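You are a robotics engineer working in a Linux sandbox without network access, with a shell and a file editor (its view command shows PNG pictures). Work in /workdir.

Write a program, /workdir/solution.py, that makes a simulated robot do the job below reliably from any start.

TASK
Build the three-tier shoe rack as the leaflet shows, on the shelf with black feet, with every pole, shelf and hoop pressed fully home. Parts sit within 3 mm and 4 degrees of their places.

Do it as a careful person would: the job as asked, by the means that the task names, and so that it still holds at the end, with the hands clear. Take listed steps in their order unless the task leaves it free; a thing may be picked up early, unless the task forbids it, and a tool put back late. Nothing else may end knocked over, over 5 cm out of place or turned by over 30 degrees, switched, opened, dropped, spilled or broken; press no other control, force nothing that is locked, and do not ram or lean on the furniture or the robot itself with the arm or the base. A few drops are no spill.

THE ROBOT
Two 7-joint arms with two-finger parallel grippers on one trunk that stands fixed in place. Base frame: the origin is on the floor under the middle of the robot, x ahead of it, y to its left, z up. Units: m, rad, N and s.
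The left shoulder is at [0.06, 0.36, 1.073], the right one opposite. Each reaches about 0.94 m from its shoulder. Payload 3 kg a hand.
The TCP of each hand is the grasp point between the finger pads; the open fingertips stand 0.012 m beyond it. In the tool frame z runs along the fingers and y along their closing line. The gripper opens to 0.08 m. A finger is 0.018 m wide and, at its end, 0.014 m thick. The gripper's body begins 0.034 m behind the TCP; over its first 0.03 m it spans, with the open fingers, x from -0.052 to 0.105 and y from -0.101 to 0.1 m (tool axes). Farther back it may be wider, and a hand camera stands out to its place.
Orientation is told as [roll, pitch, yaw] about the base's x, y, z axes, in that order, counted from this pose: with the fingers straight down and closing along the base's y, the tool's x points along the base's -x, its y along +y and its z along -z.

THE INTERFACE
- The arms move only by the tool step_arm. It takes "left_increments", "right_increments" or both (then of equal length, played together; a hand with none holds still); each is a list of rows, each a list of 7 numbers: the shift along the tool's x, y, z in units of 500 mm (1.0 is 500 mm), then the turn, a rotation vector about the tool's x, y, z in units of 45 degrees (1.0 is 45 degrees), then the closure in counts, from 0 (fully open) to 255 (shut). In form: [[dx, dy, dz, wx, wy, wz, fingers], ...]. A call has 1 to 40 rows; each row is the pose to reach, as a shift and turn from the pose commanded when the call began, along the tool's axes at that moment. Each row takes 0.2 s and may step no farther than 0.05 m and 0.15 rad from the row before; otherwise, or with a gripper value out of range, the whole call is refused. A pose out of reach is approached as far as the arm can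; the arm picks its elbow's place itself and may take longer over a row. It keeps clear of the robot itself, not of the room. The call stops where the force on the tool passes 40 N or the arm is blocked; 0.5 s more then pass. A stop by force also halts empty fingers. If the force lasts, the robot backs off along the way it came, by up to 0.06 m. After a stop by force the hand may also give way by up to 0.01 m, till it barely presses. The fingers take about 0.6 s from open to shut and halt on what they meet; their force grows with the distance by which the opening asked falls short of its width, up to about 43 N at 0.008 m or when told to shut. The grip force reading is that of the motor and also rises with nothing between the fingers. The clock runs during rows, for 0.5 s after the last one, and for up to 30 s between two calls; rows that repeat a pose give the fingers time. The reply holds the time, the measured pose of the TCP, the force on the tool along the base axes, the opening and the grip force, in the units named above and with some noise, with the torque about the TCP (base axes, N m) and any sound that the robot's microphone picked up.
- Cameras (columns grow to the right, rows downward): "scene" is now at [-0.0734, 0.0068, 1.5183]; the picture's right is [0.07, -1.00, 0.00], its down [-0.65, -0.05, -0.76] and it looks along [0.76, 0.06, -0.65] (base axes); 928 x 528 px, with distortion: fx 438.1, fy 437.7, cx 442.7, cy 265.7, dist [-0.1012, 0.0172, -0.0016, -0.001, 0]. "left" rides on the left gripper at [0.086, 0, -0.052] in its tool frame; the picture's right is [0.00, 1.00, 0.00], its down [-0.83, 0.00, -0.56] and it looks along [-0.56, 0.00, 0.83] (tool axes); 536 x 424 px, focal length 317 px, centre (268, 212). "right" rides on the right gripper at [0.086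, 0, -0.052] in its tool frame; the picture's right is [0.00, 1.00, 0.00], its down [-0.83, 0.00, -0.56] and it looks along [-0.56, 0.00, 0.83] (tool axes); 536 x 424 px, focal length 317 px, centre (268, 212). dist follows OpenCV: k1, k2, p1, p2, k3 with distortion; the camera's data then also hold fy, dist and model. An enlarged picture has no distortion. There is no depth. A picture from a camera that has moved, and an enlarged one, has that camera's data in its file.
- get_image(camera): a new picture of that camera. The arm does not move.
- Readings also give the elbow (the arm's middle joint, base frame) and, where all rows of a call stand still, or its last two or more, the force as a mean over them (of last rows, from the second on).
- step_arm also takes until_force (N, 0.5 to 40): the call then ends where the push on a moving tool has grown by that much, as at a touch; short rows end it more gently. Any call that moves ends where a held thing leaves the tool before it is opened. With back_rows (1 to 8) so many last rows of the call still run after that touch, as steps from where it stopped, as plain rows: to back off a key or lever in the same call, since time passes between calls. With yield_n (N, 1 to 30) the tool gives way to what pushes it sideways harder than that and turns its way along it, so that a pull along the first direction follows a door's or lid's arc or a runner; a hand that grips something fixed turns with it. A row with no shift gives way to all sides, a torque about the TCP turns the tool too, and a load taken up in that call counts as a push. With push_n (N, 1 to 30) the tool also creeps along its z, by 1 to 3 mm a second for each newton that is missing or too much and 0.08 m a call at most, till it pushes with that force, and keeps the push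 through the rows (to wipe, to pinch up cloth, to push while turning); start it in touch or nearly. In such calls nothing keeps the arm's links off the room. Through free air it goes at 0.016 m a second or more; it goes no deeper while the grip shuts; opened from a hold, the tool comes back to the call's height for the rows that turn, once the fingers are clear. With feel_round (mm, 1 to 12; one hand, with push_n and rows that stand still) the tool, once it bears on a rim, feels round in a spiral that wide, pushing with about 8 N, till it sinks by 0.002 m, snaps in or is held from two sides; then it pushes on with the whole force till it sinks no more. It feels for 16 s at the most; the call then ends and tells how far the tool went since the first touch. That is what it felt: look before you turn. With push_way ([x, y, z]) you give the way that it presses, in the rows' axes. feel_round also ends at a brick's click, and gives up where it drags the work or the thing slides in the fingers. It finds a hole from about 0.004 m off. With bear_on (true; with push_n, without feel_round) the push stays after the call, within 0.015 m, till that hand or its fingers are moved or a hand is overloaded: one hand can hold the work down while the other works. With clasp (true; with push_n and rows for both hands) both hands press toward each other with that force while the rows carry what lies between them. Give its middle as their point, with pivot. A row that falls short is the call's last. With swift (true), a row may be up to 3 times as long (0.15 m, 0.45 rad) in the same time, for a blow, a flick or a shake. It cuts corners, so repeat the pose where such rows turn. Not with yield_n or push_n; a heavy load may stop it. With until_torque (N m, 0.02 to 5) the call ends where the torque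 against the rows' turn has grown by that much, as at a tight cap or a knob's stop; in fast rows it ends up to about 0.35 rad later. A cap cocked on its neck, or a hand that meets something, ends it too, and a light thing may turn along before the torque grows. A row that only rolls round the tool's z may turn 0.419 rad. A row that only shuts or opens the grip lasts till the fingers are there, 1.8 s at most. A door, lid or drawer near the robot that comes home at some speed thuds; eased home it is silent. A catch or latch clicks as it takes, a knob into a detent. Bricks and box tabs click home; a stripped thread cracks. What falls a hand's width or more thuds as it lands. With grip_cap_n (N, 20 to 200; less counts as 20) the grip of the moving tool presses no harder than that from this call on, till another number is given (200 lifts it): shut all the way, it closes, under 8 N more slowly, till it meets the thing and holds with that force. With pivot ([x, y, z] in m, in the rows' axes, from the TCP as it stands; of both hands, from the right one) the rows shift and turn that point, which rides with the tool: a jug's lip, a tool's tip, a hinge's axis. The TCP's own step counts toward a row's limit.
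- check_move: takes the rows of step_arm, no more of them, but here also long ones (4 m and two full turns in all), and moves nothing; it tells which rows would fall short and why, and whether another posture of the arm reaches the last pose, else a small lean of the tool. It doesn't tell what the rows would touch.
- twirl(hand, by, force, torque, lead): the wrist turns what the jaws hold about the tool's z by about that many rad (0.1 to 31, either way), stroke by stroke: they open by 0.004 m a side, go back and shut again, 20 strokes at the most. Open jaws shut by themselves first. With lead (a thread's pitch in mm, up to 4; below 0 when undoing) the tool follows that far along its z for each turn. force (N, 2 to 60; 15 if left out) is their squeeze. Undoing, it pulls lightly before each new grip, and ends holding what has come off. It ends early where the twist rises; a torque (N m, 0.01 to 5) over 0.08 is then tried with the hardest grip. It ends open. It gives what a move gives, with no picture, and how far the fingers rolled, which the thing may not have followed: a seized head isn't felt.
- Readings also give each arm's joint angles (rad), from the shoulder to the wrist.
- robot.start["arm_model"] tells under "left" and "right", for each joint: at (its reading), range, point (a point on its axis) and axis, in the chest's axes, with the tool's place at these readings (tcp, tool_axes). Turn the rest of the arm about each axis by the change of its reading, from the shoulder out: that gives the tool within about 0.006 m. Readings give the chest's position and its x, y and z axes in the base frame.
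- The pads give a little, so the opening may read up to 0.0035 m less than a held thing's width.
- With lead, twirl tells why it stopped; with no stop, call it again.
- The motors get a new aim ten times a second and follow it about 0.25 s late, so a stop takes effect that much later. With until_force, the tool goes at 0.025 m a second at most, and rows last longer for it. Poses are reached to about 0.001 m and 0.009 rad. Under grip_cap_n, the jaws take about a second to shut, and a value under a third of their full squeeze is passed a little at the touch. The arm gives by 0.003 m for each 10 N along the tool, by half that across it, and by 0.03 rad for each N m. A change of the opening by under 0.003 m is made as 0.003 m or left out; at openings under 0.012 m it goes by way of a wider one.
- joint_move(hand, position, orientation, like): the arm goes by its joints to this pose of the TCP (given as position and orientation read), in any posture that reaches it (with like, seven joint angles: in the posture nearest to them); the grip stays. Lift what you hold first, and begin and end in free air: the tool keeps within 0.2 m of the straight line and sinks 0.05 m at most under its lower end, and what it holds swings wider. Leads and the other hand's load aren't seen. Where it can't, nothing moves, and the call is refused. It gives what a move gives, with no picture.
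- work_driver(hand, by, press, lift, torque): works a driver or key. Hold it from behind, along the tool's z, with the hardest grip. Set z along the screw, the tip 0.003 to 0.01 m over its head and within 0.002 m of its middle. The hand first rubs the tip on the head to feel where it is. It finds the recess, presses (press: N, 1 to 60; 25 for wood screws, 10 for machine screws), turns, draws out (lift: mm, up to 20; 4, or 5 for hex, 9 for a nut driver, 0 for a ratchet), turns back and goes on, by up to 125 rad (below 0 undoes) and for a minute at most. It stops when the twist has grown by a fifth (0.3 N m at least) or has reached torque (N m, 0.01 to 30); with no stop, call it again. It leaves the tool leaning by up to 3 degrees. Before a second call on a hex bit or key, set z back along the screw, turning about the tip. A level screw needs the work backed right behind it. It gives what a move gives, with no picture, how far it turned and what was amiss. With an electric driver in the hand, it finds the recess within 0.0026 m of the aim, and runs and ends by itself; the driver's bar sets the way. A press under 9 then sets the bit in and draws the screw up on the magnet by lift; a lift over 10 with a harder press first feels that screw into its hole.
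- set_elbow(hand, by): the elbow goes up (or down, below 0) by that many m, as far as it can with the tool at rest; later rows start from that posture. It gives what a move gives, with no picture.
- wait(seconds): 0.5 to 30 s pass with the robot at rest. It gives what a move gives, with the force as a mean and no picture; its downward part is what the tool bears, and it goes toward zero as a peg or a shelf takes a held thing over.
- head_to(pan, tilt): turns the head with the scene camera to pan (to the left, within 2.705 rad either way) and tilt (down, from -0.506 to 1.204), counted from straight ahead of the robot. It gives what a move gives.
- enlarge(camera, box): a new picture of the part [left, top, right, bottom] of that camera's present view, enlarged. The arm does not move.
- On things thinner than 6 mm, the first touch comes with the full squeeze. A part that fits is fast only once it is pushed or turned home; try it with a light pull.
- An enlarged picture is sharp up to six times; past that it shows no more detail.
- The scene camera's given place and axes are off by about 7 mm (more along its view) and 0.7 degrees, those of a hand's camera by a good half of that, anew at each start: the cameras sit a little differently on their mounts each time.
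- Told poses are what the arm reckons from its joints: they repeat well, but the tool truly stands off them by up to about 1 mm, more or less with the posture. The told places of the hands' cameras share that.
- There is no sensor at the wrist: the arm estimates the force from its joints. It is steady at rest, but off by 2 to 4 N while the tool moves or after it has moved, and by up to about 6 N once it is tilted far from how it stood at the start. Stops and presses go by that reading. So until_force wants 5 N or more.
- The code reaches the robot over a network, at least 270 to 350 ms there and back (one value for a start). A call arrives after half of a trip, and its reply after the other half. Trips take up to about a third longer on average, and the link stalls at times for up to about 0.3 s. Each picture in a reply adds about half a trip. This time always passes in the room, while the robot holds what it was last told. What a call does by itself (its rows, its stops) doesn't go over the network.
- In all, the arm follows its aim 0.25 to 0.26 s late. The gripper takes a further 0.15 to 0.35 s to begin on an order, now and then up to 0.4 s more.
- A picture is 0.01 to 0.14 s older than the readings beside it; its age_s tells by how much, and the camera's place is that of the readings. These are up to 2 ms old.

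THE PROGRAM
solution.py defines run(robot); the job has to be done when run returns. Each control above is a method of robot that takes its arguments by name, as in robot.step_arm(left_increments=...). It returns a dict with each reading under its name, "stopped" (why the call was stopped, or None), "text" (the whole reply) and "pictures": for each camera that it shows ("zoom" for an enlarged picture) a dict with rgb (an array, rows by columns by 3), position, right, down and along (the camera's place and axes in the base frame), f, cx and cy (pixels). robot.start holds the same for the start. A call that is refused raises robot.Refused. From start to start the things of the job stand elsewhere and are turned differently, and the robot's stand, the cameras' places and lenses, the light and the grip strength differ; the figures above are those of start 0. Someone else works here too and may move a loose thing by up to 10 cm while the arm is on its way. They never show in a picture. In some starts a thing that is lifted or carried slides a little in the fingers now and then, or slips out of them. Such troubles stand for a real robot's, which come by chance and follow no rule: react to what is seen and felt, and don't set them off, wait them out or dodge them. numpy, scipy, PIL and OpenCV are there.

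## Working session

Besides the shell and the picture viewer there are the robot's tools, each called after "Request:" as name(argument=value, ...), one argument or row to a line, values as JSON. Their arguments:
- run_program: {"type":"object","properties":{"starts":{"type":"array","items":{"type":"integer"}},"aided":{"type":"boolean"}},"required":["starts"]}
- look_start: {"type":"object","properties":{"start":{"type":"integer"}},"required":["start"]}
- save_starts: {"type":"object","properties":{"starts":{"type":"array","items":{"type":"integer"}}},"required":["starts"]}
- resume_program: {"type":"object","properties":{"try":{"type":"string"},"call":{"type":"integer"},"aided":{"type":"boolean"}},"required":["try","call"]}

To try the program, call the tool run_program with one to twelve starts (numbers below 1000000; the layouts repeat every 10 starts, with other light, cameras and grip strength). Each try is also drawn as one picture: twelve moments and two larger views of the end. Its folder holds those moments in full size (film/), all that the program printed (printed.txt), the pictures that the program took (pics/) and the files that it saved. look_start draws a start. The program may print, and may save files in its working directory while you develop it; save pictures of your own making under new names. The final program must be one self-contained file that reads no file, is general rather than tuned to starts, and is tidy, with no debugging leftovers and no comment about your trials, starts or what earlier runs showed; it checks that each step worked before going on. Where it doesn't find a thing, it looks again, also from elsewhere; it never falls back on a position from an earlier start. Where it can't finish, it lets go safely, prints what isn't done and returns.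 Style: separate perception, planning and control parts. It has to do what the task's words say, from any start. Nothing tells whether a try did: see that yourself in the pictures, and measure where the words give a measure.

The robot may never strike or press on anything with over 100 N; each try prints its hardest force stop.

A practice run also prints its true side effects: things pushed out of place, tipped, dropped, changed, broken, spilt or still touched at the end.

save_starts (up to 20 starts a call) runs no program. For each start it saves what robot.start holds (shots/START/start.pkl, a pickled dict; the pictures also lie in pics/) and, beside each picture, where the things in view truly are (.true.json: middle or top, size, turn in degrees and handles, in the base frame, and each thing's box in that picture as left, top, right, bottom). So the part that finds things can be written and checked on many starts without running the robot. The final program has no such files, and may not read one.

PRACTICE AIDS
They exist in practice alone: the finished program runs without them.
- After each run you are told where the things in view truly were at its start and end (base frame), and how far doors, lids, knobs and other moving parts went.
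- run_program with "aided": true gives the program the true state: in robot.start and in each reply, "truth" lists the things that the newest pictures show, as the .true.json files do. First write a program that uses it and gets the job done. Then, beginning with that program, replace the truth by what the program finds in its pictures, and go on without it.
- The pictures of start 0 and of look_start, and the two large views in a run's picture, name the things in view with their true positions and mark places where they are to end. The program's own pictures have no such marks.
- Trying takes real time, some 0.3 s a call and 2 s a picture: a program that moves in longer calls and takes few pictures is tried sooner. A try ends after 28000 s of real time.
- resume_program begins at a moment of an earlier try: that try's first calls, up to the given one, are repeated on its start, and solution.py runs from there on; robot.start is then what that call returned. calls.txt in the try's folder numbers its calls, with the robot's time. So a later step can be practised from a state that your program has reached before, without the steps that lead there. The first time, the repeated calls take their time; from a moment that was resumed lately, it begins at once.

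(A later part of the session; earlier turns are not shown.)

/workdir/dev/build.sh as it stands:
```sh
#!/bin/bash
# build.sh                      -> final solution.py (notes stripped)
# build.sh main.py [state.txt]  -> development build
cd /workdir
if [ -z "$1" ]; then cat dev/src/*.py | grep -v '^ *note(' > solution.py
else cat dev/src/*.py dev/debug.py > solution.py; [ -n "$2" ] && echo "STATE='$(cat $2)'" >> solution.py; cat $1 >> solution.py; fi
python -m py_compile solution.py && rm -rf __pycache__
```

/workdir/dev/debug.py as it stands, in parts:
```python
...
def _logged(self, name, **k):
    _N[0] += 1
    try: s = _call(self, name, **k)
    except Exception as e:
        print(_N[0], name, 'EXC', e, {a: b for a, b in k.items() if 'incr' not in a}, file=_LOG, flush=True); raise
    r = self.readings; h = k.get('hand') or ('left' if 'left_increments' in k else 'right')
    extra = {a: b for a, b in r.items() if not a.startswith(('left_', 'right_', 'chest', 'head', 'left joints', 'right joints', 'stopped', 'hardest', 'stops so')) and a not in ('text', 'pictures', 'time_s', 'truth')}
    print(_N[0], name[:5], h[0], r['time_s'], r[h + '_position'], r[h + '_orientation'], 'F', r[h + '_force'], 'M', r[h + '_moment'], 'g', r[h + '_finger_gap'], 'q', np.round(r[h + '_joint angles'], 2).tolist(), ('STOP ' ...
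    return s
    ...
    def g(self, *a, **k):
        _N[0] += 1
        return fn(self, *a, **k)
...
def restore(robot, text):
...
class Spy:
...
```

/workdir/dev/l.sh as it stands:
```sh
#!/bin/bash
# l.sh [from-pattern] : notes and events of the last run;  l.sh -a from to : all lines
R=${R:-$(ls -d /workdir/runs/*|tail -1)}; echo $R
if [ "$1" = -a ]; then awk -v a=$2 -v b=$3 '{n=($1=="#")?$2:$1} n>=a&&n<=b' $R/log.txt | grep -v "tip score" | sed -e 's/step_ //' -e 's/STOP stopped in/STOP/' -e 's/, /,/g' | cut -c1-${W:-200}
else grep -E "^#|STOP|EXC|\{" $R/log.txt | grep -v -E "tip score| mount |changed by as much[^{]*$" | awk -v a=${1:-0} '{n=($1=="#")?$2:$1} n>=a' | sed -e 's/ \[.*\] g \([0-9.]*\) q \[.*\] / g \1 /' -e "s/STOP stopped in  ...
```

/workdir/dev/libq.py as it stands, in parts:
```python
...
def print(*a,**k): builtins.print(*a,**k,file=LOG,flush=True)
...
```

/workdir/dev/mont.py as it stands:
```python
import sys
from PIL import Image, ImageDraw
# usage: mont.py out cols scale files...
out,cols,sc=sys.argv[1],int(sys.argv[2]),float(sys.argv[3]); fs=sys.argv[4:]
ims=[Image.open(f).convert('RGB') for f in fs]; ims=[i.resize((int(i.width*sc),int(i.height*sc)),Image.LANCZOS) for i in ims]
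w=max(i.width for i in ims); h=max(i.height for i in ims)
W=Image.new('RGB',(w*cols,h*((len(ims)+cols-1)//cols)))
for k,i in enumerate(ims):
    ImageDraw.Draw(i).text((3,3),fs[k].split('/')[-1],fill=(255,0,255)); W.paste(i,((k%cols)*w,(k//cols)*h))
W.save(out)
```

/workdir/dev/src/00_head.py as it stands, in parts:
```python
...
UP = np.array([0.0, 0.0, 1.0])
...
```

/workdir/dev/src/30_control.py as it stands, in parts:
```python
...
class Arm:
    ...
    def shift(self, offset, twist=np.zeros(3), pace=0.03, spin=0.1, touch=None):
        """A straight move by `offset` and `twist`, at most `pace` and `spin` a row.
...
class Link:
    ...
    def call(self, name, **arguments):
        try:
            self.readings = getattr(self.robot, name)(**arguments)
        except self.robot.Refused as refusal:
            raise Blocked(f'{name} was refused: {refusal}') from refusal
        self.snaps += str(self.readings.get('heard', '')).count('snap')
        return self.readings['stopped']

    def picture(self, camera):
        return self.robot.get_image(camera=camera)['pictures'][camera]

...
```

Request:
run_program(
  starts=[0,1,2,3,5,6],
  aided=true,
)

```text
start 0: the program ran to its end; ended at 1004 s after 611 calls; force stops 0; side effects: none; picture: runs/037_start0/film.png
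truly, at the start (base frame, m): footed shelf middle [0.791, -0.029, 0.76], turned -93.0 degrees; grid shelf middle [0.827, 0.433, 0.787], turned -2.0 degrees; wood-topped shelf middle [0.844, -0.513, 0.788], turned 0.0 degrees; copper pole middle [0.605, 0.271, 0.834], turned -90.0 degrees; copper pole middle [0.66, 0.271, 0.834], turned -90.0 degrees; copper pole middle [0.715, 0.271, 0.834], turned -90.0 degrees; copper pole middle [0.77, 0.272, 0.834], turned -90.0 degrees; copper pole middle [0.647, -0.353, 0.834], turned -87.0 degrees; copper pole middle [0.702, -0.35, 0.834], turned -87.0 degrees; copper pole middle [0.757, -0.346, 0.834], turned -87.0 degrees; copper pole middle [0.812, -0.343, 0.834], turned -87.0 degrees; copper hoop middle [0.93, 0.272, 0.802], turned -90.0 degrees; copper hoop middle [0.972, -0.333, 0.802], turned -87.0 degrees; drying block middle [0.81, 0.272, 0.754], turned -90.0 degrees; drying rest middle [0.827, 0.433, 0.762], turned -92.0 degrees
truly, at the end (base frame, m): footed shelf middle [0.79, -0.03, 0.759], turned -93.0 degrees; grid shelf middle [0.789, -0.033, 0.953], turned -93.0 degrees; wood-topped shelf middle [0.788, -0.034, 1.146], turned 87.0 degrees; copper pole middle [0.889, 0.202, 1.049], turned -95.0 degrees; copper pole middle [0.713, 0.212, 1.048], turned -95.0 degrees; copper pole middle [0.714, 0.213, 0.857], turned -95.0 degrees; copper pole middle [0.89, 0.204, 0.857], turned -95.0 degrees; copper pole middle [0.864, -0.278, 1.048], turned -83.0 degrees; copper pole middle [0.688, -0.269, 1.048], turned -174.0 degrees; copper pole middle [0.689, -0.267, 0.857], turned -81.0 degrees; copper pole middle [0.865, -0.276, 0.857], turned -174.0 degrees; copper hoop middle [0.801, 0.206, 1.197], turned -93.0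 degrees; copper hoop middle [0.776, -0.275, 1.197], turned -93.0 degrees

start 1: the program ran to its end; ended at 541 s after 342 calls; force stops 0; side effects: sr middle is still touched; picture: runs/037_start1/film.png
truly, at the start (base frame, m): footed shelf middle [0.765, -0.035, 0.76], turned -90.0 degrees; grid shelf middle [0.855, 0.427, 0.787], turned 0.0 degrees; wood-topped shelf middle [0.795, -0.51, 0.788], turned 2.0 degrees; copper pole middle [0.607, 0.271, 0.834], turned -91.0 degrees; copper pole middle [0.662, 0.27, 0.834], turned -91.0 degrees; copper pole middle [0.717, 0.268, 0.834], turned -91.0 degrees; copper pole middle [0.772, 0.267, 0.834], turned -91.0 degrees; copper pole middle [0.643, -0.328, 0.834], turned -92.0 degrees; copper pole middle [0.698, -0.33, 0.834], turned -92.0 degrees; copper pole middle [0.753, -0.331, 0.834], turned -92.0 degrees; copper pole middle [0.808, -0.333, 0.834], turned -92.0 degrees; copper hoop middle [0.932, 0.262, 0.802], turned -91.0 degrees; copper hoop middle [0.968, -0.337, 0.802], turned -92.0 degrees; drying block middle [0.812, 0.266, 0.754], turned -91.0 degrees
truly, at the end (base frame, m): footed shelf middle [0.763, -0.035, 0.76], turned -90.0 degrees; grid shelf middle [0.763, -0.035, 0.952], turned -90.0 degrees; wood-topped shelf middle [0.795, -0.51, 0.788], turned 2.0 degrees; copper pole middle [0.852, 0.205, 1.048], turned -97.0 degrees; copper pole middle [0.676, 0.205, 1.048], turned -7.0 degrees; copper pole middle [0.676, 0.206, 0.857], turned -99.0 degrees; copper pole middle [0.852, 0.205, 0.857], turned -121.0 degrees; copper pole middle [0.851, -0.276, 1.048], turned -89.0 degrees; copper pole middle [0.698, -0.33, 0.834], turned -92.0 degrees; copper pole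 middle [0.675, -0.276, 0.857], turned -88.0 degrees; copper pole middle [0.851, -0.276, 0.857], turned -65.0 degrees; copper hoop middle [0.932, 0.262, 0.802], turned -91.0 degrees; copper hoop middle [0.968, -0.337, 0.802], turned -92.0 degrees; drying block middle [0.848, -0.334, 0.754], turned -92.0 degrees; drying rest middle [0.795, -0.51, 0.762], turned -88.0 degrees
FAILED 339 Trouble('touched on the way down')

start 2: the program ran to its end; ended at 629 s after 387 calls; force stops 0; side effects: sr top is still touched; pressed on wally+ with the arm or base; picture: runs/037_start2/film.png
truly, at the start (base frame, m): footed shelf middle [0.75, -0.043, 0.76], turned -90.0 degrees; grid shelf middle [0.866, 0.423, 0.787], turned 1.0 degrees; wood-topped shelf middle [0.808, -0.489, 0.788], turned -3.0 degrees; copper pole middle [0.628, 0.261, 0.834], turned -89.0 degrees; copper pole middle [0.683, 0.261, 0.834], turned -89.0 degrees; copper pole middle [0.738, 0.262, 0.834], turned -89.0 degrees; copper pole middle [0.793, 0.263, 0.834], turned -89.0 degrees; copper pole middle [0.63, -0.34, 0.834], turned -90.0 degrees; copper pole middle [0.685, -0.34, 0.834], turned -90.0 degrees; copper pole middle [0.74, -0.34, 0.834], turned -90.0 degrees; copper pole middle [0.795, -0.34, 0.834], turned -90.0 degrees; copper hoop middle [0.953, 0.264, 0.802], turned -89.0 degrees; copper hoop middle [0.955, -0.34, 0.802], turned -90.0 degrees
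truly, at the end (base frame, m): footed shelf middle [0.748, -0.043, 0.76], turned -90.0 degrees; grid shelf middle [0.747, -0.043, 0.952], turned -90.0 degrees; wood-topped shelf middle [0.808, -0.469, 0.96], turned -2.0 degrees; copper pole middle [0.838, 0.197, 1.048], turned -76.0 degrees; copper pole middle [0.662, 0.198, 1.048], turned -8.0 degrees; copper pole middle [0.662, 0.198, 0.857], turned -97.0 degrees; copper pole middle [0.838, 0.197, 0.857], turned -119.0 degrees; copper pole middle [0.832, -0.284, 1.048], turned -162.0 degrees; copper pole middle [0.657, -0.283, 1.048], turned -176.0 degrees; copper pole middle [0.658, -0.283, 0.857], turned -87.0 degrees; copper pole middle [0.834, -0.284, 0.857], turned -88.0 degrees; copper hoop middle [0.953, 0.264, 0.802], turned -89.0 degrees; copper hoop middle [0.955, -0.34, 0.802], turned -90.0 degrees; drying rest middle [0.808, -0.489, 0.762], turned -93.0 degrees; drying block middle [0.835, -0.34, 0.754], turned -90.0 degrees
FAILED 384 Blocked('the right arm was stopped')

start 3: the program ran to its end; ended at 563 s after 338 calls; force stops 0; side effects: sr middle is still touched; picture: runs/037_start3/film.png
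truly, at the start (base frame, m): footed shelf middle [0.762, -0.034, 0.76], turned -92.0 degrees; grid shelf middle [0.819, 0.417, 0.787], turned 4.0 degrees; wood-topped shelf middle [0.841, -0.494, 0.788], turned 1.0 degrees; copper pole middle [0.604, 0.265, 0.834], turned -90.0 degrees; copper pole middle [0.659, 0.264, 0.834], turned -90.0 degrees; copper pole middle [0.714, 0.264, 0.834], turned -90.0 degrees; copper pole middle [0.769, 0.264, 0.834], turned -90.0 degrees; copper pole middle [0.628, -0.328, 0.834], turned -90.0 degrees; copper pole middle [0.683, -0.329, 0.834], turned -90.0 degrees; copper pole middle [0.738, -0.329, 0.834], turned -90.0 degrees; copper pole middle [0.793, -0.329, 0.834], turned -90.0 degrees; copper hoop middle [0.929, 0.263, 0.802], turned -90.0 degrees; copper hoop middle [0.953, -0.329, 0.802], turned -90.0 degrees; drying block middle [0.833, -0.329, 0.754], turned -90.0 degrees
truly, at the end (base frame, m): footed shelf middle [0.76, -0.034, 0.76], turned -92.0 degrees; grid shelf middle [0.76, -0.034, 0.952], turned -92.0 degrees; wood-topped shelf middle [0.841, -0.494, 0.788], turned 1.0 degrees; copper pole middle [0.856, 0.204, 1.048], turned -96.0 degrees; copper pole middle [0.68, 0.21, 1.048], turned -21.0 degrees; copper pole middle [0.68, 0.209, 0.857], turned -97.0 degrees; copper pole middle [0.856, 0.203, 0.857], turned -6.0 degrees; copper pole middle [0.841, -0.277, 1.048], turned -86.0 degrees; copper pole middle [0.683, -0.329, 0.834], turned -90.0 degrees; copper pole middle [0.664, -0.272, 0.857], turned -87.0 degrees; copper pole middle [0.84, -0.277, 0.857], turned -88.0 degrees; copper hoop middle [0.929, 0.263, 0.802], turned -90.0 degrees; copper hoop middle [0.953, -0.329, 0.802], turned -90.0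 degrees; drying block middle [0.833, -0.329, 0.754], turned -90.0 degrees; drying rest middle [0.841, -0.494, 0.762], turned -89.0 degrees
FAILED 335 Trouble('touched on the way down')

start 5: the program ran to its end; ended at 1047 s after 616 calls; force stops 0; side effects: none; picture: runs/037_start5/film.png
truly, at the start (base frame, m): footed shelf middle [0.765, -0.035, 0.76], turned -90.0 degrees; grid shelf middle [0.85, 0.422, 0.787], turned 0.0 degrees; wood-topped shelf middle [0.85, -0.492, 0.788], turned 0.0 degrees; copper pole middle [0.63, 0.27, 0.834], turned -90.0 degrees; copper pole middle [0.685, 0.27, 0.834], turned -90.0 degrees; copper pole middle [0.74, 0.27, 0.834], turned -90.0 degrees; copper pole middle [0.795, 0.27, 0.834], turned -90.0 degrees; copper pole middle [0.63, -0.34, 0.834], turned -90.0 degrees; copper pole middle [0.685, -0.34, 0.834], turned -90.0 degrees; copper pole middle [0.74, -0.34, 0.834], turned -90.0 degrees; copper pole middle [0.795, -0.34, 0.834], turned -90.0 degrees; copper hoop middle [0.955, 0.27, 0.802], turned -90.0 degrees; copper hoop middle [0.955, -0.34, 0.802], turned -90.0 degrees; drying block middle [0.835, -0.34, 0.754], turned -90.0 degrees; drying rest middle [0.85, -0.492, 0.762], turned -90.0 degrees
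truly, at the end (base frame, m): footed shelf middle [0.764, -0.035, 0.759], turned -90.0 degrees; grid shelf middle [0.763, -0.035, 0.952], turned -90.0 degrees; wood-topped shelf middle [0.763, -0.035, 1.145], turned 90.0 degrees; copper pole middle [0.853, 0.205, 1.048], turned -95.0 degrees; copper pole middle [0.677, 0.207, 1.048], turned -7.0 degrees; copper pole middle [0.677, 0.206, 0.857], turned -97.0 degrees; copper pole middle [0.853, 0.205, 0.857], turned -120.0 degrees; copper pole middle [0.849, -0.276, 1.048], turned -88.0 degrees; copper pole middle [0.673, -0.275, 1.048], turned -176.0 degrees; copper pole middle [0.674, -0.275, 0.857], turned -87.0 degrees; copper pole middle [0.85, -0.276, 0.857], turned -63.0 degrees; copper hoop middle [0.765, 0.206, 1.196], turned -90.0 degrees; copper hoop middle [0.761, -0.275, 1.196], turned -90.0 degrees

start 6: the program ran to its end; ended at 655 s after 390 calls; force stops 0; side effects: sr top is still touched; picture: runs/037_start6/film.png
truly, at the start (base frame, m): footed shelf middle [0.765, -0.035, 0.76], turned -90.0 degrees; grid shelf middle [0.85, 0.422, 0.787], turned 0.0 degrees; wood-topped shelf middle [0.85, -0.492, 0.788], turned 0.0 degrees; copper pole middle [0.63, 0.27, 0.834], turned -90.0 degrees; copper pole middle [0.685, 0.27, 0.834], turned -90.0 degrees; copper pole middle [0.74, 0.27, 0.834], turned -90.0 degrees; copper pole middle [0.795, 0.27, 0.834], turned -90.0 degrees; copper pole middle [0.63, -0.34, 0.834], turned -90.0 degrees; copper pole middle [0.685, -0.34, 0.834], turned -90.0 degrees; copper pole middle [0.74, -0.34, 0.834], turned -90.0 degrees; copper pole middle [0.795, -0.34, 0.834], turned -90.0 degrees; copper hoop middle [0.955, 0.27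, 0.802], turned -90.0 degrees; copper hoop middle [0.955, -0.34, 0.802], turned -90.0 degrees; drying block middle [0.835, -0.34, 0.754], turned -90.0 degrees; drying rest middle [0.85, -0.492, 0.762], turned -90.0 degrees; drying block middle [0.835, 0.27, 0.754], turned -90.0 degrees
truly, at the end (base frame, m): footed shelf middle [0.764, -0.035, 0.76], turned -90.0 degrees; grid shelf middle [0.763, -0.034, 0.952], turned -90.0 degrees; wood-topped shelf middle [0.77, -0.045, 1.147], turned 88.0 degrees; copper pole middle [0.852, 0.208, 1.048], turned -95.0 degrees; copper pole middle [0.675, 0.207, 1.048], turned -7.0 degrees; copper pole middle [0.676, 0.206, 0.857], turned -97.0 degrees; copper pole middle [0.852, 0.206, 0.857], turned -120.0 degrees; copper pole middle [0.851, -0.275, 1.049], turned -87.0 degrees; copper pole middle [0.674, -0.274, 1.048], turned -176.0 degrees; copper pole middle [0.675, -0.275, 0.857], turned -87.0 degrees; copper pole middle [0.851, -0.275, 0.857], turned -63.0 degrees; copper hoop middle [0.955, 0.27, 0.802], turned -90.0 degrees
FAILED 387 Trouble('held shelf not seen')
```

```bash
cd /workdir
grep -c "^T" runs/037_*/log.txt; R=runs/037_start6 W=300 dev/l.sh 340 | grep -v "^T"; R=runs/037_start2 dev/l.sh -a 372 390
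```

```text
runs/037_start0/log.txt:191
runs/037_start1/log.txt:91
runs/037_start2/log.txt:113
runs/037_start3/log.txt:89
runs/037_start5/log.txt:145
runs/037_start6/log.txt:106
runs/037_start6
# 340 look (0.7500 0.0106 [-0.0019  0.0014  0.    ]) [-0.0007  0.0008  0.    ]
# 343 enter 0.0073 [ 0.0006  0.0003 -0.0073] [ 0.     -0.001   0.1807]
350 step_ r 575.9 g 0.0216  {'heard': 'snap'}
# 351 press True [ 0.0006 -0.0006  0.171 ]
# 354 top (0.9583 0.0097 [-0.0017  0.0002  0.    ])
# 356 SAVED poles2 real 674
# 358 locate [ 0.8508 -0.4918  0.8057] [ 1.     0.003 -0.   ] 3 0.0003
# 369 locate [ 0.7946 -0.4922  0.8057] [ 1.      0.0045 -0.    ] 3 0.0002
# 372 tops [-0.0019  0.0007 -0.0014] ([ 1.  -0.1] [-0.8  0.1] [ 0.4 -0.1] [-0.5 -0.1]) (1.0000 1.0000 0.9250 1.0000)
# 377 shelf gap 0.0108 [-0.0233  0.0066  0.2185]
# 387 FAILED Traceback (most recent call last):
runs/037_start2
372 joint l 600.3 [0.5173,-0.0286,1.4639] [0.004,1.12,3.142] F [-0.8,-0.5,0.1] M [0.15,-0.03,0.04] g 0.0366 q [-0.05,-0.27,0.76,1.67,-0.68,0.88,-2.14]  
# 374 tops [-0.0005  0.0008 -0.0043] ([-0.6  0.6] [ 0.2 -0.8] [0.6 0.1] [-0.4  0.1]) (1.0000 0.9833 0.9417 1.0000)
375 r 603.2 [0.3794,-0.47,1.2501] [0.003,-0.264,-0.002] F [1.0,-1.1,-0.5] M [-0.02,0.29,0.02] g 0.0455 q [-0.21,-0.85,-0.11,2.41,-0.01,1.33,-0.29]  
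376 joint r 608.0 [0.5179,-0.477,0.8802] [1.574,-0.002,-1.614] F [1.3,-0.2,0.0] M [0.08,0.0,-0.19] g 0.0455 q [-0.6,0.32,0.17,2.79,2.74,1.52,-1.61]  
377 r 609.4 [0.5179,-0.4753,0.801] [1.569,-0.004,-1.613] F [1.2,1.3,0.5] M [0.02,-0.03,-0.02] g 0.0455 q [-0.59,0.63,0.12,2.66,2.7,1.67,-1.7]  
378 r 610.4 [0.5189,-0.4767,0.8] [1.566,0.007,-1.613] F [-0.1,-1.2,0.1] M [-0.05,0.0,0.25] g 0.0455 q [-0.59,0.63,0.12,2.66,2.69,1.67,-1.69]  
379 r 613.8 [0.5841,-0.4792,0.8008] [1.566,0.007,-1.613] F [0.2,0.9,1.0] M [-0.06,-0.07,-0.42] g 0.0455 q [-0.55,0.66,0.17,2.49,2.77,1.53,-1.66]  
380 r 615.2 [0.585,-0.4791,0.8025] [1.585,0.003,-1.612] F [1.0,1.3,2.4] M [-0.22,-0.81,-0.29] g 0.0107 q [-0.55,0.67,0.17,2.49,2.77,1.56,-1.67]  
# 380 shelf gap 0.0107 [-0.0012  0.0056  0.2185]
381 r 617.3 [0.5848,-0.479,0.8128] [1.593,0.005,-1.613] F [-0.8,0.2,0.8] M [-0.21,-0.91,-0.36] g 0.0092 q [-0.55,0.64,0.17,2.5,2.77,1.56,-1.66]  
382 r 620.7 [0.586,-0.4796,0.8624] [1.682,0.004,-1.615] F [0.2,0.7,-4.7] M [-0.09,0.53,-0.36] g 0.0081 q [-0.57,0.53,0.19,2.57,2.78,1.6,-1.64]  
383 r 622.9 [0.5857,-0.4798,0.9626] [1.691,0.007,-1.614] F [0.6,1.1,-5.6] M [-0.11,0.42,-0.28] g 0.0081 q [-0.57,0.18,0.24,2.67,2.84,1.4,-1.52]  
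384 r 626.3 [0.5909,-0.4615,0.9973] [1.588,-0.028,-1.585] F [0.0,0.3,-3.0] M [0.11,0.87,-0.2] g 0.0078 q [-1.82,0.51,1.46,2.62,2.75,0.98,-1.9] STOP row 4 (right hand): the arm was blocked; the command
# 384 FAILED Traceback (most recent call last):
```

```bash
cd /workdir; for s in 0 5 6; do n=$(grep "shelf gap" runs/037_start$s/log.txt | tail -1 | cut -d' ' -f2); R=runs/037_start$s W=170 dev/l.sh -a $((n)) $((n+9)); grep "^T" runs/037_start$s/log.txt | awk -v a=$n '$2>=a && $2<a+12' | grep wood; done; grep -A8 "^384 " runs/037_start2/log.txt | cut -c1-500; cd runs/037_start6; ls pics | tail -12
```

```text
runs/037_start0
378 r 633.6 [0.5878,-0.4925,0.8006] [1.587,0.0,-1.568] F [-4.0,-1.9,13.1] M [0.17,-0.19,0.53] g 0.0109 q [-0.55,0.68,0.12,2.46,2.69,1.54,-1.64]  
# 378 shelf gap 0.0109 [-0.025   0.0062  0.2185]
379 r 635.0 [0.5873,-0.4928,0.8069] [1.588,0.002,-1.569] F [-0.5,-1.8,0.1] M [0.29,-0.63,0.52] g 0.0101 q [-0.55,0.66,0.12,2.47,2.69,1.54,-1.63]  
380 r 637.7 [0.5877,-0.492,0.8567] [1.677,0.002,-1.567] F [0.9,0.1,-4.1] M [0.18,0.83,0.41] g 0.0078 q [-0.56,0.55,0.14,2.53,2.69,1.59,-1.61]  
381 r 640.0 [0.5876,-0.4919,0.9575] [1.686,-0.002,-1.567] F [0.3,-0.4,-2.2] M [0.22,0.87,0.5] g 0.0078 q [-0.56,0.22,0.17,2.64,2.74,1.4,-1.49]  
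382 r 644.6 [0.6296,-0.4913,1.2266] [1.688,-0.002,-1.567] F [-2.4,-1.9,-3.6] M [0.12,0.8,0.57] g 0.0078 q [-0.48,-0.29,0.2,2.37,2.69,0.7,-1.13]  
383 r 647.6 [0.6341,-0.4054,1.2265] [1.679,-0.005,-1.196] F [0.4,-3.2,-2.0] M [-0.11,0.82,0.89] g 0.0078 q [-0.4,-0.29,0.18,2.4,2.35,0.89,-0.87]  
384 r 650.4 [0.6526,-0.3305,1.2269] [1.69,0.002,-0.813] F [-0.4,0.1,-4.2] M [-0.17,0.35,0.39] g 0.0078 q [-0.36,-0.16,0.18,2.3,2.07,1.14,-0.71]  
385 r 653.2 [0.6901,-0.2768,1.2267] [1.682,-0.005,-0.435] F [0.0,-1.0,-4.0] M [-0.43,-0.01,0.34] g 0.0078 q [-0.33,0.09,0.18,2.03,1.8,1.39,-0.59]  
386 r 656.2 [0.7548,-0.2467,1.2265] [1.684,0.004,-0.059] F [0.6,-0.8,-5.1] M [-0.5,-0.29,0.44] g 0.0078 q [-0.34,0.51,0.26,1.48,1.54,1.62,-0.39]  
T 378 wood-topped shelf [0.807, -0.514, 0.79] 0.0 1
T 380 wood-topped shelf [0.809, -0.514, 0.841] 0.0 0
T 381 wood-topped shelf [0.809, -0.514, 0.944] 0.0 1
T 382 wood-topped shelf [0.851, -0.513, 1.213] 0.0 1
T 383 wood-topped shelf [0.848, -0.346, 1.212] 21.0 0
T 384 wood-topped shelf [0.829, -0.195, 1.214] 43.0 1
T 385 wood-topped shelf [0.804, -0.086, 1.212] 65.0 0
T 386 wood-topped shelf [0.79, -0.027, 1.212] 86.0 1
T 389 wood-topped shelf [0.791, -0.028, 1.193] 87.0 1
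runs/037_start5
379 r 655.7 [0.5828,-0.4692,0.8027] [1.593,0.0,-1.567] F [-3.2,-5.0,3.9] M [0.1,-1.04,0.58] g 0.0104 q [-0.54,0.67,0.16,2.49,2.72,1.57,-1.67]  
# 379 shelf gap 0.0104 [-0.025   0.0054  0.2185]
380 r 657.2 [0.5828,-0.4694,0.812] [1.583,0.0,-1.567] F [-1.1,-5.1,-3.8] M [0.22,-0.86,0.5] g 0.0104 q [-0.54,0.63,0.16,2.51,2.73,1.54,-1.66]  
381 r 659.9 [0.5827,-0.4686,0.8613] [1.684,0.0,-1.567] F [-1.6,-7.3,-5.4] M [0.02,0.54,0.65] g 0.0081 q [-0.55,0.53,0.18,2.58,2.73,1.61,-1.64]  
382 r 662.4 [0.5832,-0.4689,0.9613] [1.686,-0.004,-1.567] F [-2.0,-7.4,-5.3] M [-0.08,0.56,0.82] g 0.0081 q [-0.55,0.18,0.22,2.68,2.8,1.4,-1.52]  
383 r 666.9 [0.6239,-0.4683,1.2284] [1.688,-0.003,-1.567] F [-0.9,-7.3,-4.7] M [-0.16,0.57,0.79] g 0.0081 q [-0.48,-0.32,0.24,2.4,2.75,0.68,-1.16]  
384 r 669.9 [0.6264,-0.3877,1.2277] [1.681,-0.007,-1.175] F [-0.3,-8.7,-4.6] M [-0.18,0.45,1.1] g 0.0081 q [-0.39,-0.32,0.2,2.43,2.36,0.89,-0.87]  
385 r 672.8 [0.6434,-0.3192,1.228] [1.691,-0.005,-0.794] F [-1.0,-8.7,-5.2] M [-0.38,0.27,0.59] g 0.0081 q [-0.35,-0.19,0.18,2.33,2.07,1.15,-0.71]  
386 r 675.7 [0.675,-0.2724,1.2279] [1.69,-0.005,-0.398] F [1.6,-7.5,-6.5] M [-0.54,0.15,0.6] g 0.0081 q [-0.34,0.06,0.18,2.06,1.79,1.43,-0.59]  
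387 r 678.6 [0.7358,-0.2536,1.2286] [1.686,-0.007,-0.005] F [0.9,-8.0,-7.9] M [-0.49,-0.12,0.12] g 0.0081 q [-0.34,0.48,0.22,1.51,1.53,1.7,-0.4]  
T 380 wood-topped shelf [0.802, -0.492, 0.793] 0.0 1
T 381 wood-topped shelf [0.803, -0.49, 0.849] 0.0 1
T 382 wood-topped shelf [0.804, -0.491, 0.949] 0.0 1
T 383 wood-topped shelf [0.844, -0.49, 1.216] 0.0 1
T 384 wood-topped shelf [0.839, -0.323, 1.214] 23.0 1
T 385 wood-topped shelf [0.817, -0.181, 1.216] 45.0 1
T 386 wood-topped shelf [0.781, -0.078, 1.216] 67.0 1
T 387 wood-topped shelf [0.76, -0.033, 1.216] 90.0 1
T 388 wood-topped shelf [0.76, -0.033, 1.214] 90.0 0
T 390 wood-topped shelf [0.763, -0.034, 1.193] 90.0 2
runs/037_start6
377 r 626.9 [0.5827,-0.4689,0.8026] [1.583,0.0,-1.571] F [1.2,1.8,9.1] M [0.07,-0.06,-0.15] g 0.0108 q [-0.53,0.67,0.16,2.5,2.73,1.56,-1.66]  
# 377 shelf gap 0.0108 [-0.0233  0.0066  0.2185]
378 r 628.4 [0.5826,-0.4687,0.8124] [1.58,0.0,-1.571] F [2.2,0.2,0.0] M [0.08,-0.34,-0.03] g 0.0101 q [-0.53,0.63,0.16,2.51,2.74,1.54,-1.66]  
379 r 631.0 [0.5829,-0.4683,0.8618] [1.679,-0.002,-1.574] F [2.5,-0.8,-1.1] M [0.11,1.04,0.05] g 0.0081 q [-0.55,0.53,0.18,2.58,2.74,1.61,-1.64]  
380 r 633.3 [0.5826,-0.4693,0.9617] [1.684,0.002,-1.574] F [3.1,0.3,-0.7] M [-0.04,1.04,0.03] g 0.0079 q [-0.55,0.18,0.22,2.68,2.81,1.4,-1.51]  
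381 r 637.7 [0.6228,-0.4685,1.2286] [1.684,0.002,-1.574] F [2.2,-0.1,-1.6] M [0.02,0.91,0.04] g 0.0079 q [-0.47,-0.33,0.23,2.4,2.76,0.68,-1.16]  
382 r 641.2 [0.6269,-0.3875,1.2289] [1.686,-0.002,-1.183] F [2.8,-1.3,-1.4] M [-0.34,1.06,0.07] g 0.0079 q [-0.38,-0.32,0.2,2.43,2.37,0.88,-0.87]  
383 r 644.1 [0.6425,-0.3172,1.2275] [1.682,0.001,-0.787] F [2.3,-0.5,-1.4] M [-0.66,1.11,-0.03] g 0.0079 q [-0.34,-0.19,0.18,2.33,2.06,1.15,-0.7]  
384 r 646.9 [0.676,-0.2706,1.229] [1.683,0.0,-0.4] F [2.2,0.1,-0.8] M [-0.88,0.89,-0.1] g 0.0119 q [-0.33,0.06,0.17,2.06,1.78,1.42,-0.58]  
385 r 649.7 [0.7379,-0.2534,1.2279] [1.677,-0.007,-0.026] F [1.6,-3.3,-1.0] M [-1.07,0.54,-0.73] g 0.0119 q [-0.34,0.47,0.22,1.52,1.53,1.68,-0.41]  
T 378 wood-topped shelf [0.801, -0.493, 0.793] 0.0 1
T 379 wood-topped shelf [0.803, -0.492, 0.848] 0.0 0
T 380 wood-topped shelf [0.803, -0.493, 0.949] 0.0 1
T 381 wood-topped shelf [0.843, -0.493, 1.215] 0.0 1
T 382 wood-topped shelf [0.84, -0.326, 1.216] 23.0 1
T 383 wood-topped shelf [0.815, -0.178, 1.214] 45.0 1
T 384 wood-topped shelf [0.778, -0.086, 1.148] 68.0 18
T 385 wood-topped shelf [0.77, -0.045, 1.148] 88.0 18
384 step_ r 626.3 [0.5909, -0.4615, 0.9973] [1.588, -0.028, -1.585] F [0.0, 0.3, -3.0] M [0.11, 0.87, -0.2] g 0.0078 q [-1.82, 0.51, 1.46, 2.62, 2.75, 0.98, -1.9] STOP stopped in row 4 (right hand): the arm was blocked; the commanded pose is now the measured one {'the right forearm leant on something, up to 343 N': ''}
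# 384 FAILED Traceback (most recent call last):
  File "solution.py", line 1631, in run
    ShelfFitter(shop, 'wood-topped').fit(); save(shop, 'shelf2')
    ~~~~~~~~~~~~~~~~~~~~~~~~~~~~~~~~~~~~^^
  File "solution.py", line 1243, in fit
    self.carry()
    ~~~~~~~~~~^^
  File "solution.py", line 1354, in carry
419_zoom.json
419_zoom.png
434_zoom.json
434_zoom.png
435_zoom.json
435_zoom.png
436_scene.json
436_scene.png
437_left.json
437_left.png
438_right.json
438_right.png
```

```bash
cd /workdir; P=runs/037_start6/pics; python dev/mont.py /tmp/m.png 2 0.9 $P/436_scene.png $P/437_left.png $P/438_right.png runs/037_start6/film/$(ls runs/037_start6/film | tail -1); ls runs/037_start6/film; R=runs/037_start6 W=170 dev/l.sh -a 360 378; grep "grasp_force\|grip" runs/037_start6/calls.txt | head -3; sed -n 380,384p runs/037_start6/calls.txt | cut -c1-200
```

```text
00_0s.png
01_23s.png
02_64s.png
03_88s.png
04_125s.png
05_157s.png
06_220s.png
07_278s.png
08_386s.png
09_483s.png
10_631s.png
11_655s.png
runs/037_start6
360 joint r 590.4 [0.7907,-0.492,1.2037] [0.0,-0.345,-0.004] F [1.3,1.2,2.2] M [-0.23,0.17,0.0] g 0.0484 q [-0.24,0.4,0.06,1.28,0.04,1.12,-0.2]  
361 r 593.9 [0.7922,-0.4918,0.8331] [0.0,-0.351,0.004] F [1.6,2.0,1.1] M [-0.29,0.08,0.03] g 0.0484 q [-0.24,0.78,0.07,1.66,0.06,0.35,-0.26]  
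362 r 596.1 [0.7922,-0.4921,0.8223] [0.0,-0.354,0.003] F [1.2,1.4,1.7] M [-0.18,0.15,-0.07] g 0.0484 q [-0.24,0.8,0.07,1.66,0.06,0.34,-0.26] STOP row 7 (right hand): the 
363 r 597.1 [0.7923,-0.4922,0.8223] [0.0,-0.356,0.005] F [-0.4,1.5,6.5] M [-0.14,0.2,-0.05] g 0.0484 q [-0.24,0.81,0.07,1.66,0.07,0.33,-0.26]  
364 r 600.3 [0.7336,-0.4925,0.8223] [0.0,-0.36,0.002] F [4.2,1.2,4.2] M [-0.03,0.28,-0.1] g 0.0484 q [-0.29,0.67,0.1,1.92,0.08,0.2,-0.3]  
365 r 601.5 [0.732,-0.4926,0.829] [0.0,-0.356,0.004] F [2.4,1.8,1.7] M [-0.36,0.27,-0.09] g 0.0484 q [-0.29,0.65,0.1,1.93,0.08,0.22,-0.3]  
366 r 604.9 [0.7331,-0.4924,1.2033] [0.0,-0.354,0.005] F [1.9,1.0,-0.2] M [-0.18,0.04,0.03] g 0.0484 q [-0.28,0.19,0.08,1.6,0.07,1.01,-0.24]  
367 joint r 607.6 [0.3801,-0.4697,1.2496] [-0.002,-0.263,0.002] F [3.8,0.8,1.3] M [-0.06,0.43,0.06] g 0.0484 q [-0.21,-0.85,-0.11,2.41,-0.01,1.32,-0.29]  
# 369 locate [ 0.7946 -0.4922  0.8057] [ 1.      0.0045 -0.    ] 3 0.0002
370 joint l 612.7 [0.5329,-0.0202,1.4638] [-0.01,1.117,3.138] F [0.5,0.9,-1.1] M [-0.1,-0.02,-0.31] g 0.0365 q [-0.04,-0.24,0.74,1.65,-0.7,0.88,-2.15]  
# 372 tops [-0.0019  0.0007 -0.0014] ([ 1.  -0.1] [-0.8  0.1] [ 0.4 -0.1] [-0.5 -0.1]) (1.0000 1.0000 0.9250 1.0000)
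373 r 615.7 [0.3803,-0.4701,1.2501] [-0.002,-0.263,0.002] F [2.7,1.0,0.8] M [-0.09,0.31,0.01] g 0.0455 q [-0.21,-0.85,-0.11,2.41,-0.01,1.32,-0.3]  
374 joint r 620.4 [0.5156,-0.4696,0.8802] [1.573,0.0,-1.562] F [3.3,0.1,4.0] M [-0.07,0.57,0.08] g 0.0455 q [-0.55,0.31,0.12,2.79,2.69,1.52,-1.59]  
375 r 621.8 [0.5158,-0.4692,0.8015] [1.569,-0.002,-1.571] F [2.9,1.2,3.6] M [0.02,0.43,0.0] g 0.0455 q [-0.57,0.63,0.1,2.66,2.65,1.67,-1.7]  
376 r 625.2 [0.5818,-0.4689,0.8001] [1.566,-0.002,-1.571] F [0.4,-0.2,3.0] M [-0.04,0.32,0.04] g 0.0455 q [-0.53,0.66,0.15,2.5,2.74,1.54,-1.66]  
377 r 626.9 [0.5827,-0.4689,0.8026] [1.583,0.0,-1.571] F [1.2,1.8,9.1] M [0.07,-0.06,-0.15] g 0.0108 q [-0.53,0.67,0.16,2.5,2.73,1.56,-1.66]  
# 377 shelf gap 0.0108 [-0.0233  0.0066  0.2185]
378 r 628.4 [0.5826,-0.4687,0.8124] [1.58,0.0,-1.571] F [2.2,0.2,0.0] M [0.08,-0.34,-0.03] g 0.0101 q [-0.53,0.63,0.16,2.51,2.74,1.54,-1.66]  
380 633.3 s step_arm
381 637.7 s step_arm
382 641.2 s step_arm
383 644.1 s step_arm
384 646.9 s step_arm
```

View /tmp/m.png

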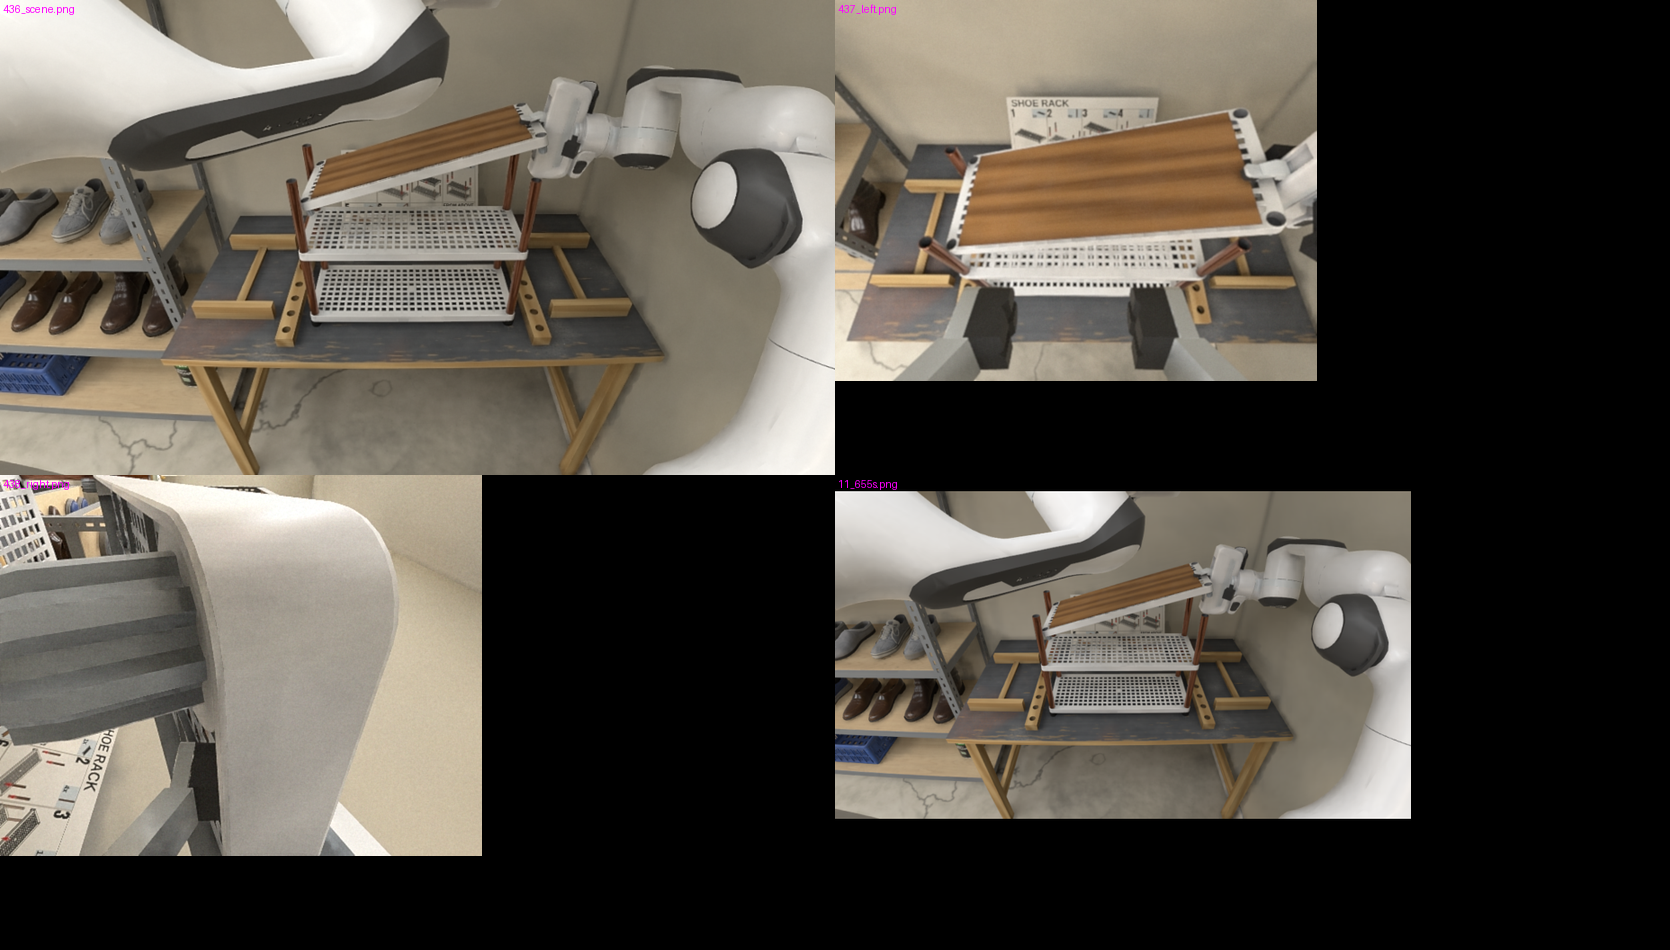

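```bash
cd /workdir; for s in 0 1 2 3 5 6; do echo "== $s"; grep -E "^# [0-9]+ (look \(|enter|press [TF])" runs/037_start$s/log.txt | python -c "
import sys,re
o=''
for l in sys.stdin:
    v=[[float(x) for x in g.split()] for g in re.findall(r'\[(.*?)\]',l)]
    if ' look ' in l and len(v)==2: o+=' t(%.1f,%.1f)'%(v[1][0]*1e3,v[1][1]*1e3)
    elif ' enter ' in l: o+=' e%.1f'%(float(l.split()[3])*1e3)
    elif ' press ' in l and l.split()[3] in('True','False'): o+=' p%s%.1f |'%(l.split()[3][0],v[0][2]*1e3)
print(o)"; done; R=runs/037_start1 W=150 dev/l.sh -a 330 340;  R=runs/037_start1 W=250 dev/l.sh 325 | grep -E "plan"; R=runs/037_start3 W=150 dev/l.sh -a 330 336;  R=runs/037_start3 W=250 dev/l.sh 325 | grep -E "plan"
```

```text
== 0
 t(0.8,0.1) e8.7 pT172.4 | t(0.3,-0.4) e8.4 pT171.8 | t(-0.2,-0.4) e7.5 pT172.0 | t(-0.5,0.8) e6.2 pT171.4 | t(-0.2,0.0) e7.4 pT171.3 | t(-0.3,0.6) e0.6 t(-0.2,0.2) e7.5 pT170.6 | t(1.3,1.2) e7.6 pT170.9 | t(0.2,0.4) e7.4 pT170.6 |
== 1
 t(1.5,-0.2) e6.9 pT171.7 | t(0.9,-1.0) e6.4 pT172.0 | t(-0.7,0.0) e7.0 pT171.6 | t(-0.1,1.4) e7.1 pT171.7 | t(-2.9,0.2) e6.3 pT171.2 | t(1.1,0.5) e8.0 pT171.1 | t(0.0,0.2) e8.1 pT171.0 |
== 2
 t(3.3,-0.6) e7.9 pT171.8 | t(2.4,-0.8) e7.8 pT171.6 | t(-0.9,1.6) e5.7 pT171.4 | t(-0.5,-0.4) e9.2 pT171.5 | t(-2.6,1.0) e7.1 pT171.2 | t(2.2,-0.4) e6.4 pT171.3 | t(-2.3,-0.7) e8.2 pT171.0 | t(-1.6,-0.7) e0.1 t(-0.1,0.3) e6.1 pT171.5 |
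== 3
 t(2.0,0.7) e6.5 pT171.4 | t(1.5,-0.6) e8.8 pT171.1 | t(-1.1,-0.5) e8.2 pT171.5 | t(-0.5,0.4) e5.7 pT171.7 | t(-0.6,-1.1) e6.6 pT170.8 | t(1.5,0.0) e7.1 pT170.3 | t(0.5,-0.4) e6.9 pT170.7 |
== 5
 t(1.3,-0.5) e6.5 pT171.9 | t(1.3,0.8) e5.4 pT172.0 | t(-0.7,-1.1) e6.5 pT171.6 | t(-0.1,0.1) e0.0 t(-0.7,0.7) e7.6 pT171.6 | t(-1.3,0.6) e7.4 pT171.2 | t(1.9,-0.6) e6.6 pT171.3 | t(-0.4,-0.1) e7.8 pT170.9 | t(-1.4,0.6) e9.2 pT171.1 |
== 6
 t(1.0,-0.2) e6.9 pT171.6 | t(1.5,-0.3) e5.9 pT171.9 | t(0.4,-0.2) e8.2 pT171.2 | t(-0.2,0.2) e8.5 pT172.3 | t(-1.1,-1.1) e6.6 pT170.6 | t(1.7,0.4) e7.3 pT171.2 | t(-0.3,1.1) e9.2 pT171.5 | t(-0.7,0.8) e7.3 pT171.0 |
runs/037_start1
330 r 526.4 [0.8514,-0.2765,1.1241] [-0.002,0.37,-3.086] F [-0.2,-1.9,0.4] M [0.16,0.08,0.11] g 0.0366 q [0.16,0.6,-0.08,1.19,0.03,0.98,-3.1]  
331 r 527.6 [0.8515,-0.2768,1.1791] [-0.002,0.37,-3.088] F [0.0,-0.9,-0.7] M [0.17,0.12,0.22] g 0.0366 q [0.15,0.62,-0.07,1.02,0.03,1.14,-3.1]  
# 332 top (0.9583 0.0098 [ 0.001  -0.0001  0.    ])
# 332 plan right [ 0.699  -0.3303  0.928 ] [ 0.6768 -0.2764  0.971 ] tilt 12.0000 cam [-0.     -0.9781 -0.2079] room 0.0014
333 r 529.1 [0.8471,-0.2773,1.2027] [-0.002,0.37,-3.086] F [0.6,-1.2,-1.6] M [0.07,-0.02,0.15] g 0.0366 q [0.15,0.62,-0.06,0.96,0.02,1.2,-3.1]  
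334 joint r 532.2 [0.6991,-0.3304,1.2027] [-0.002,-0.211,1.571] F [0.9,-1.6,-0.7] M [0.14,0.07,0.09] g 0.0366 q [-0.39,0.28,0.45,1.4,0.09,1.48,-1.54] 
335 r 534.6 [0.6982,-0.33,0.9692] [-0.002,-0.213,1.573] F [-0.9,-2.4,-1.0] M [0.27,-0.01,0.06] g 0.0366 q [-0.41,0.41,0.45,1.84,0.04,0.93,-1.59]  
337 r 536.1 [0.6986,-0.3292,0.9454] [0.007,-0.202,1.571] F [0.4,-1.8,-1.5] M [0.25,0.04,0.07] g 0.0366 q [-0.39,0.45,0.44,1.84,0.02,0.89,-1.58]  
338 r 537.1 [0.6992,-0.3284,0.9459] [-0.002,-0.211,1.564] F [0.0,0.2,0.6] M [0.02,0.03,0.23] g 0.0366 q [-0.4,0.45,0.44,1.85,0.03,0.88,-1.58]  
339 r 539.8 [0.6991,-0.328,0.9155] [-0.002,-0.215,1.564] F [0.1,-2.1,0.4] M [0.19,0.11,0.07] g 0.0366 q [-0.39,0.5,0.43,1.86,0.02,0.82,-1.58] STOP row
# 339 FAILED Traceback (most recent call last):
# 332 plan right [ 0.699  -0.3303  0.928 ] [ 0.6768 -0.2764  0.971 ] tilt 12.0000 cam [-0.     -0.9781 -0.2079] room 0.0014
runs/037_start3
330 joint r 553.3 [0.6841,-0.3287,1.2041] [0.003,-0.206,1.571] F [-1.2,1.3,0.8] M [-0.04,-0.22,0.23] g 0.0356 q [-0.48,0.24,0.54,1.47,0.09,1.46,-1.53]
331 r 555.8 [0.6839,-0.3278,0.9682] [-0.005,-0.216,1.576] F [-1.6,1.3,0.7] M [-0.09,-0.11,0.15] g 0.0356 q [-0.45,0.38,0.49,1.9,0.05,0.9,-1.6]  
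333 r 557.6 [0.6844,-0.3266,0.947] [0.004,-0.208,1.565] F [0.1,0.5,0.2] M [-0.02,0.02,0.29] g 0.0356 q [-0.43,0.41,0.48,1.91,0.03,0.87,-1.57]  
334 r 558.7 [0.6843,-0.3264,0.9467] [-0.004,-0.208,1.574] F [-0.5,0.1,-0.7] M [0.11,-0.05,0.28] g 0.0356 q [-0.44,0.41,0.48,1.91,0.03,0.86,-1.58]  
335 r 561.4 [0.6841,-0.3258,0.9155] [-0.002,-0.211,1.572] F [-1.3,-1.5,1.8] M [0.21,-0.23,0.21] g 0.0356 q [-0.45,0.47,0.5,1.93,-0.01,0.79,-1.57] STOP
# 335 FAILED Traceback (most recent call last):
# 328 plan right [ 0.6841 -0.3287  0.9287] [ 0.6652 -0.271   0.9717] tilt 12.0000 cam [-0.     -0.9781 -0.2079] room 0.0039
```

```bash
cd /workdir; sed -i "s/'g', r\[h + '_finger_gap'\], 'q'/'g', r[h + '_finger_gap'], r[h + '_grasp_force'], 'q'/" dev/debug.py; sed -i 's/ g \\(\[0-9.\]\*\\) q / g \\([0-9. ]*\\) q /' dev/l.sh; cat > dev/m2.py <<'E'
def run(robot):
    shop = restore(robot, STATE); shop.link.robot = Spy(robot); _N[0] = 383
    r = shop.arms['right']; r.closure = 255
    print(robot.start['text'][:700])
    for k in range(12): shop.link.call('wait', seconds=0.5)
    for k in range(4): shop.link.call('wait', seconds=10)
    for k in range(3):
        for way in (-1, 1):
            r.shift(np.array([0.0, 0.05, 0]) * way, 0.4 * way * UP, pace=0.02, spin=0.04)
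    shop.link.picture('scene')
E
dev/build.sh dev/m2.py runs/037_start6/state_poles2.txt
```

```text
(no output)
```

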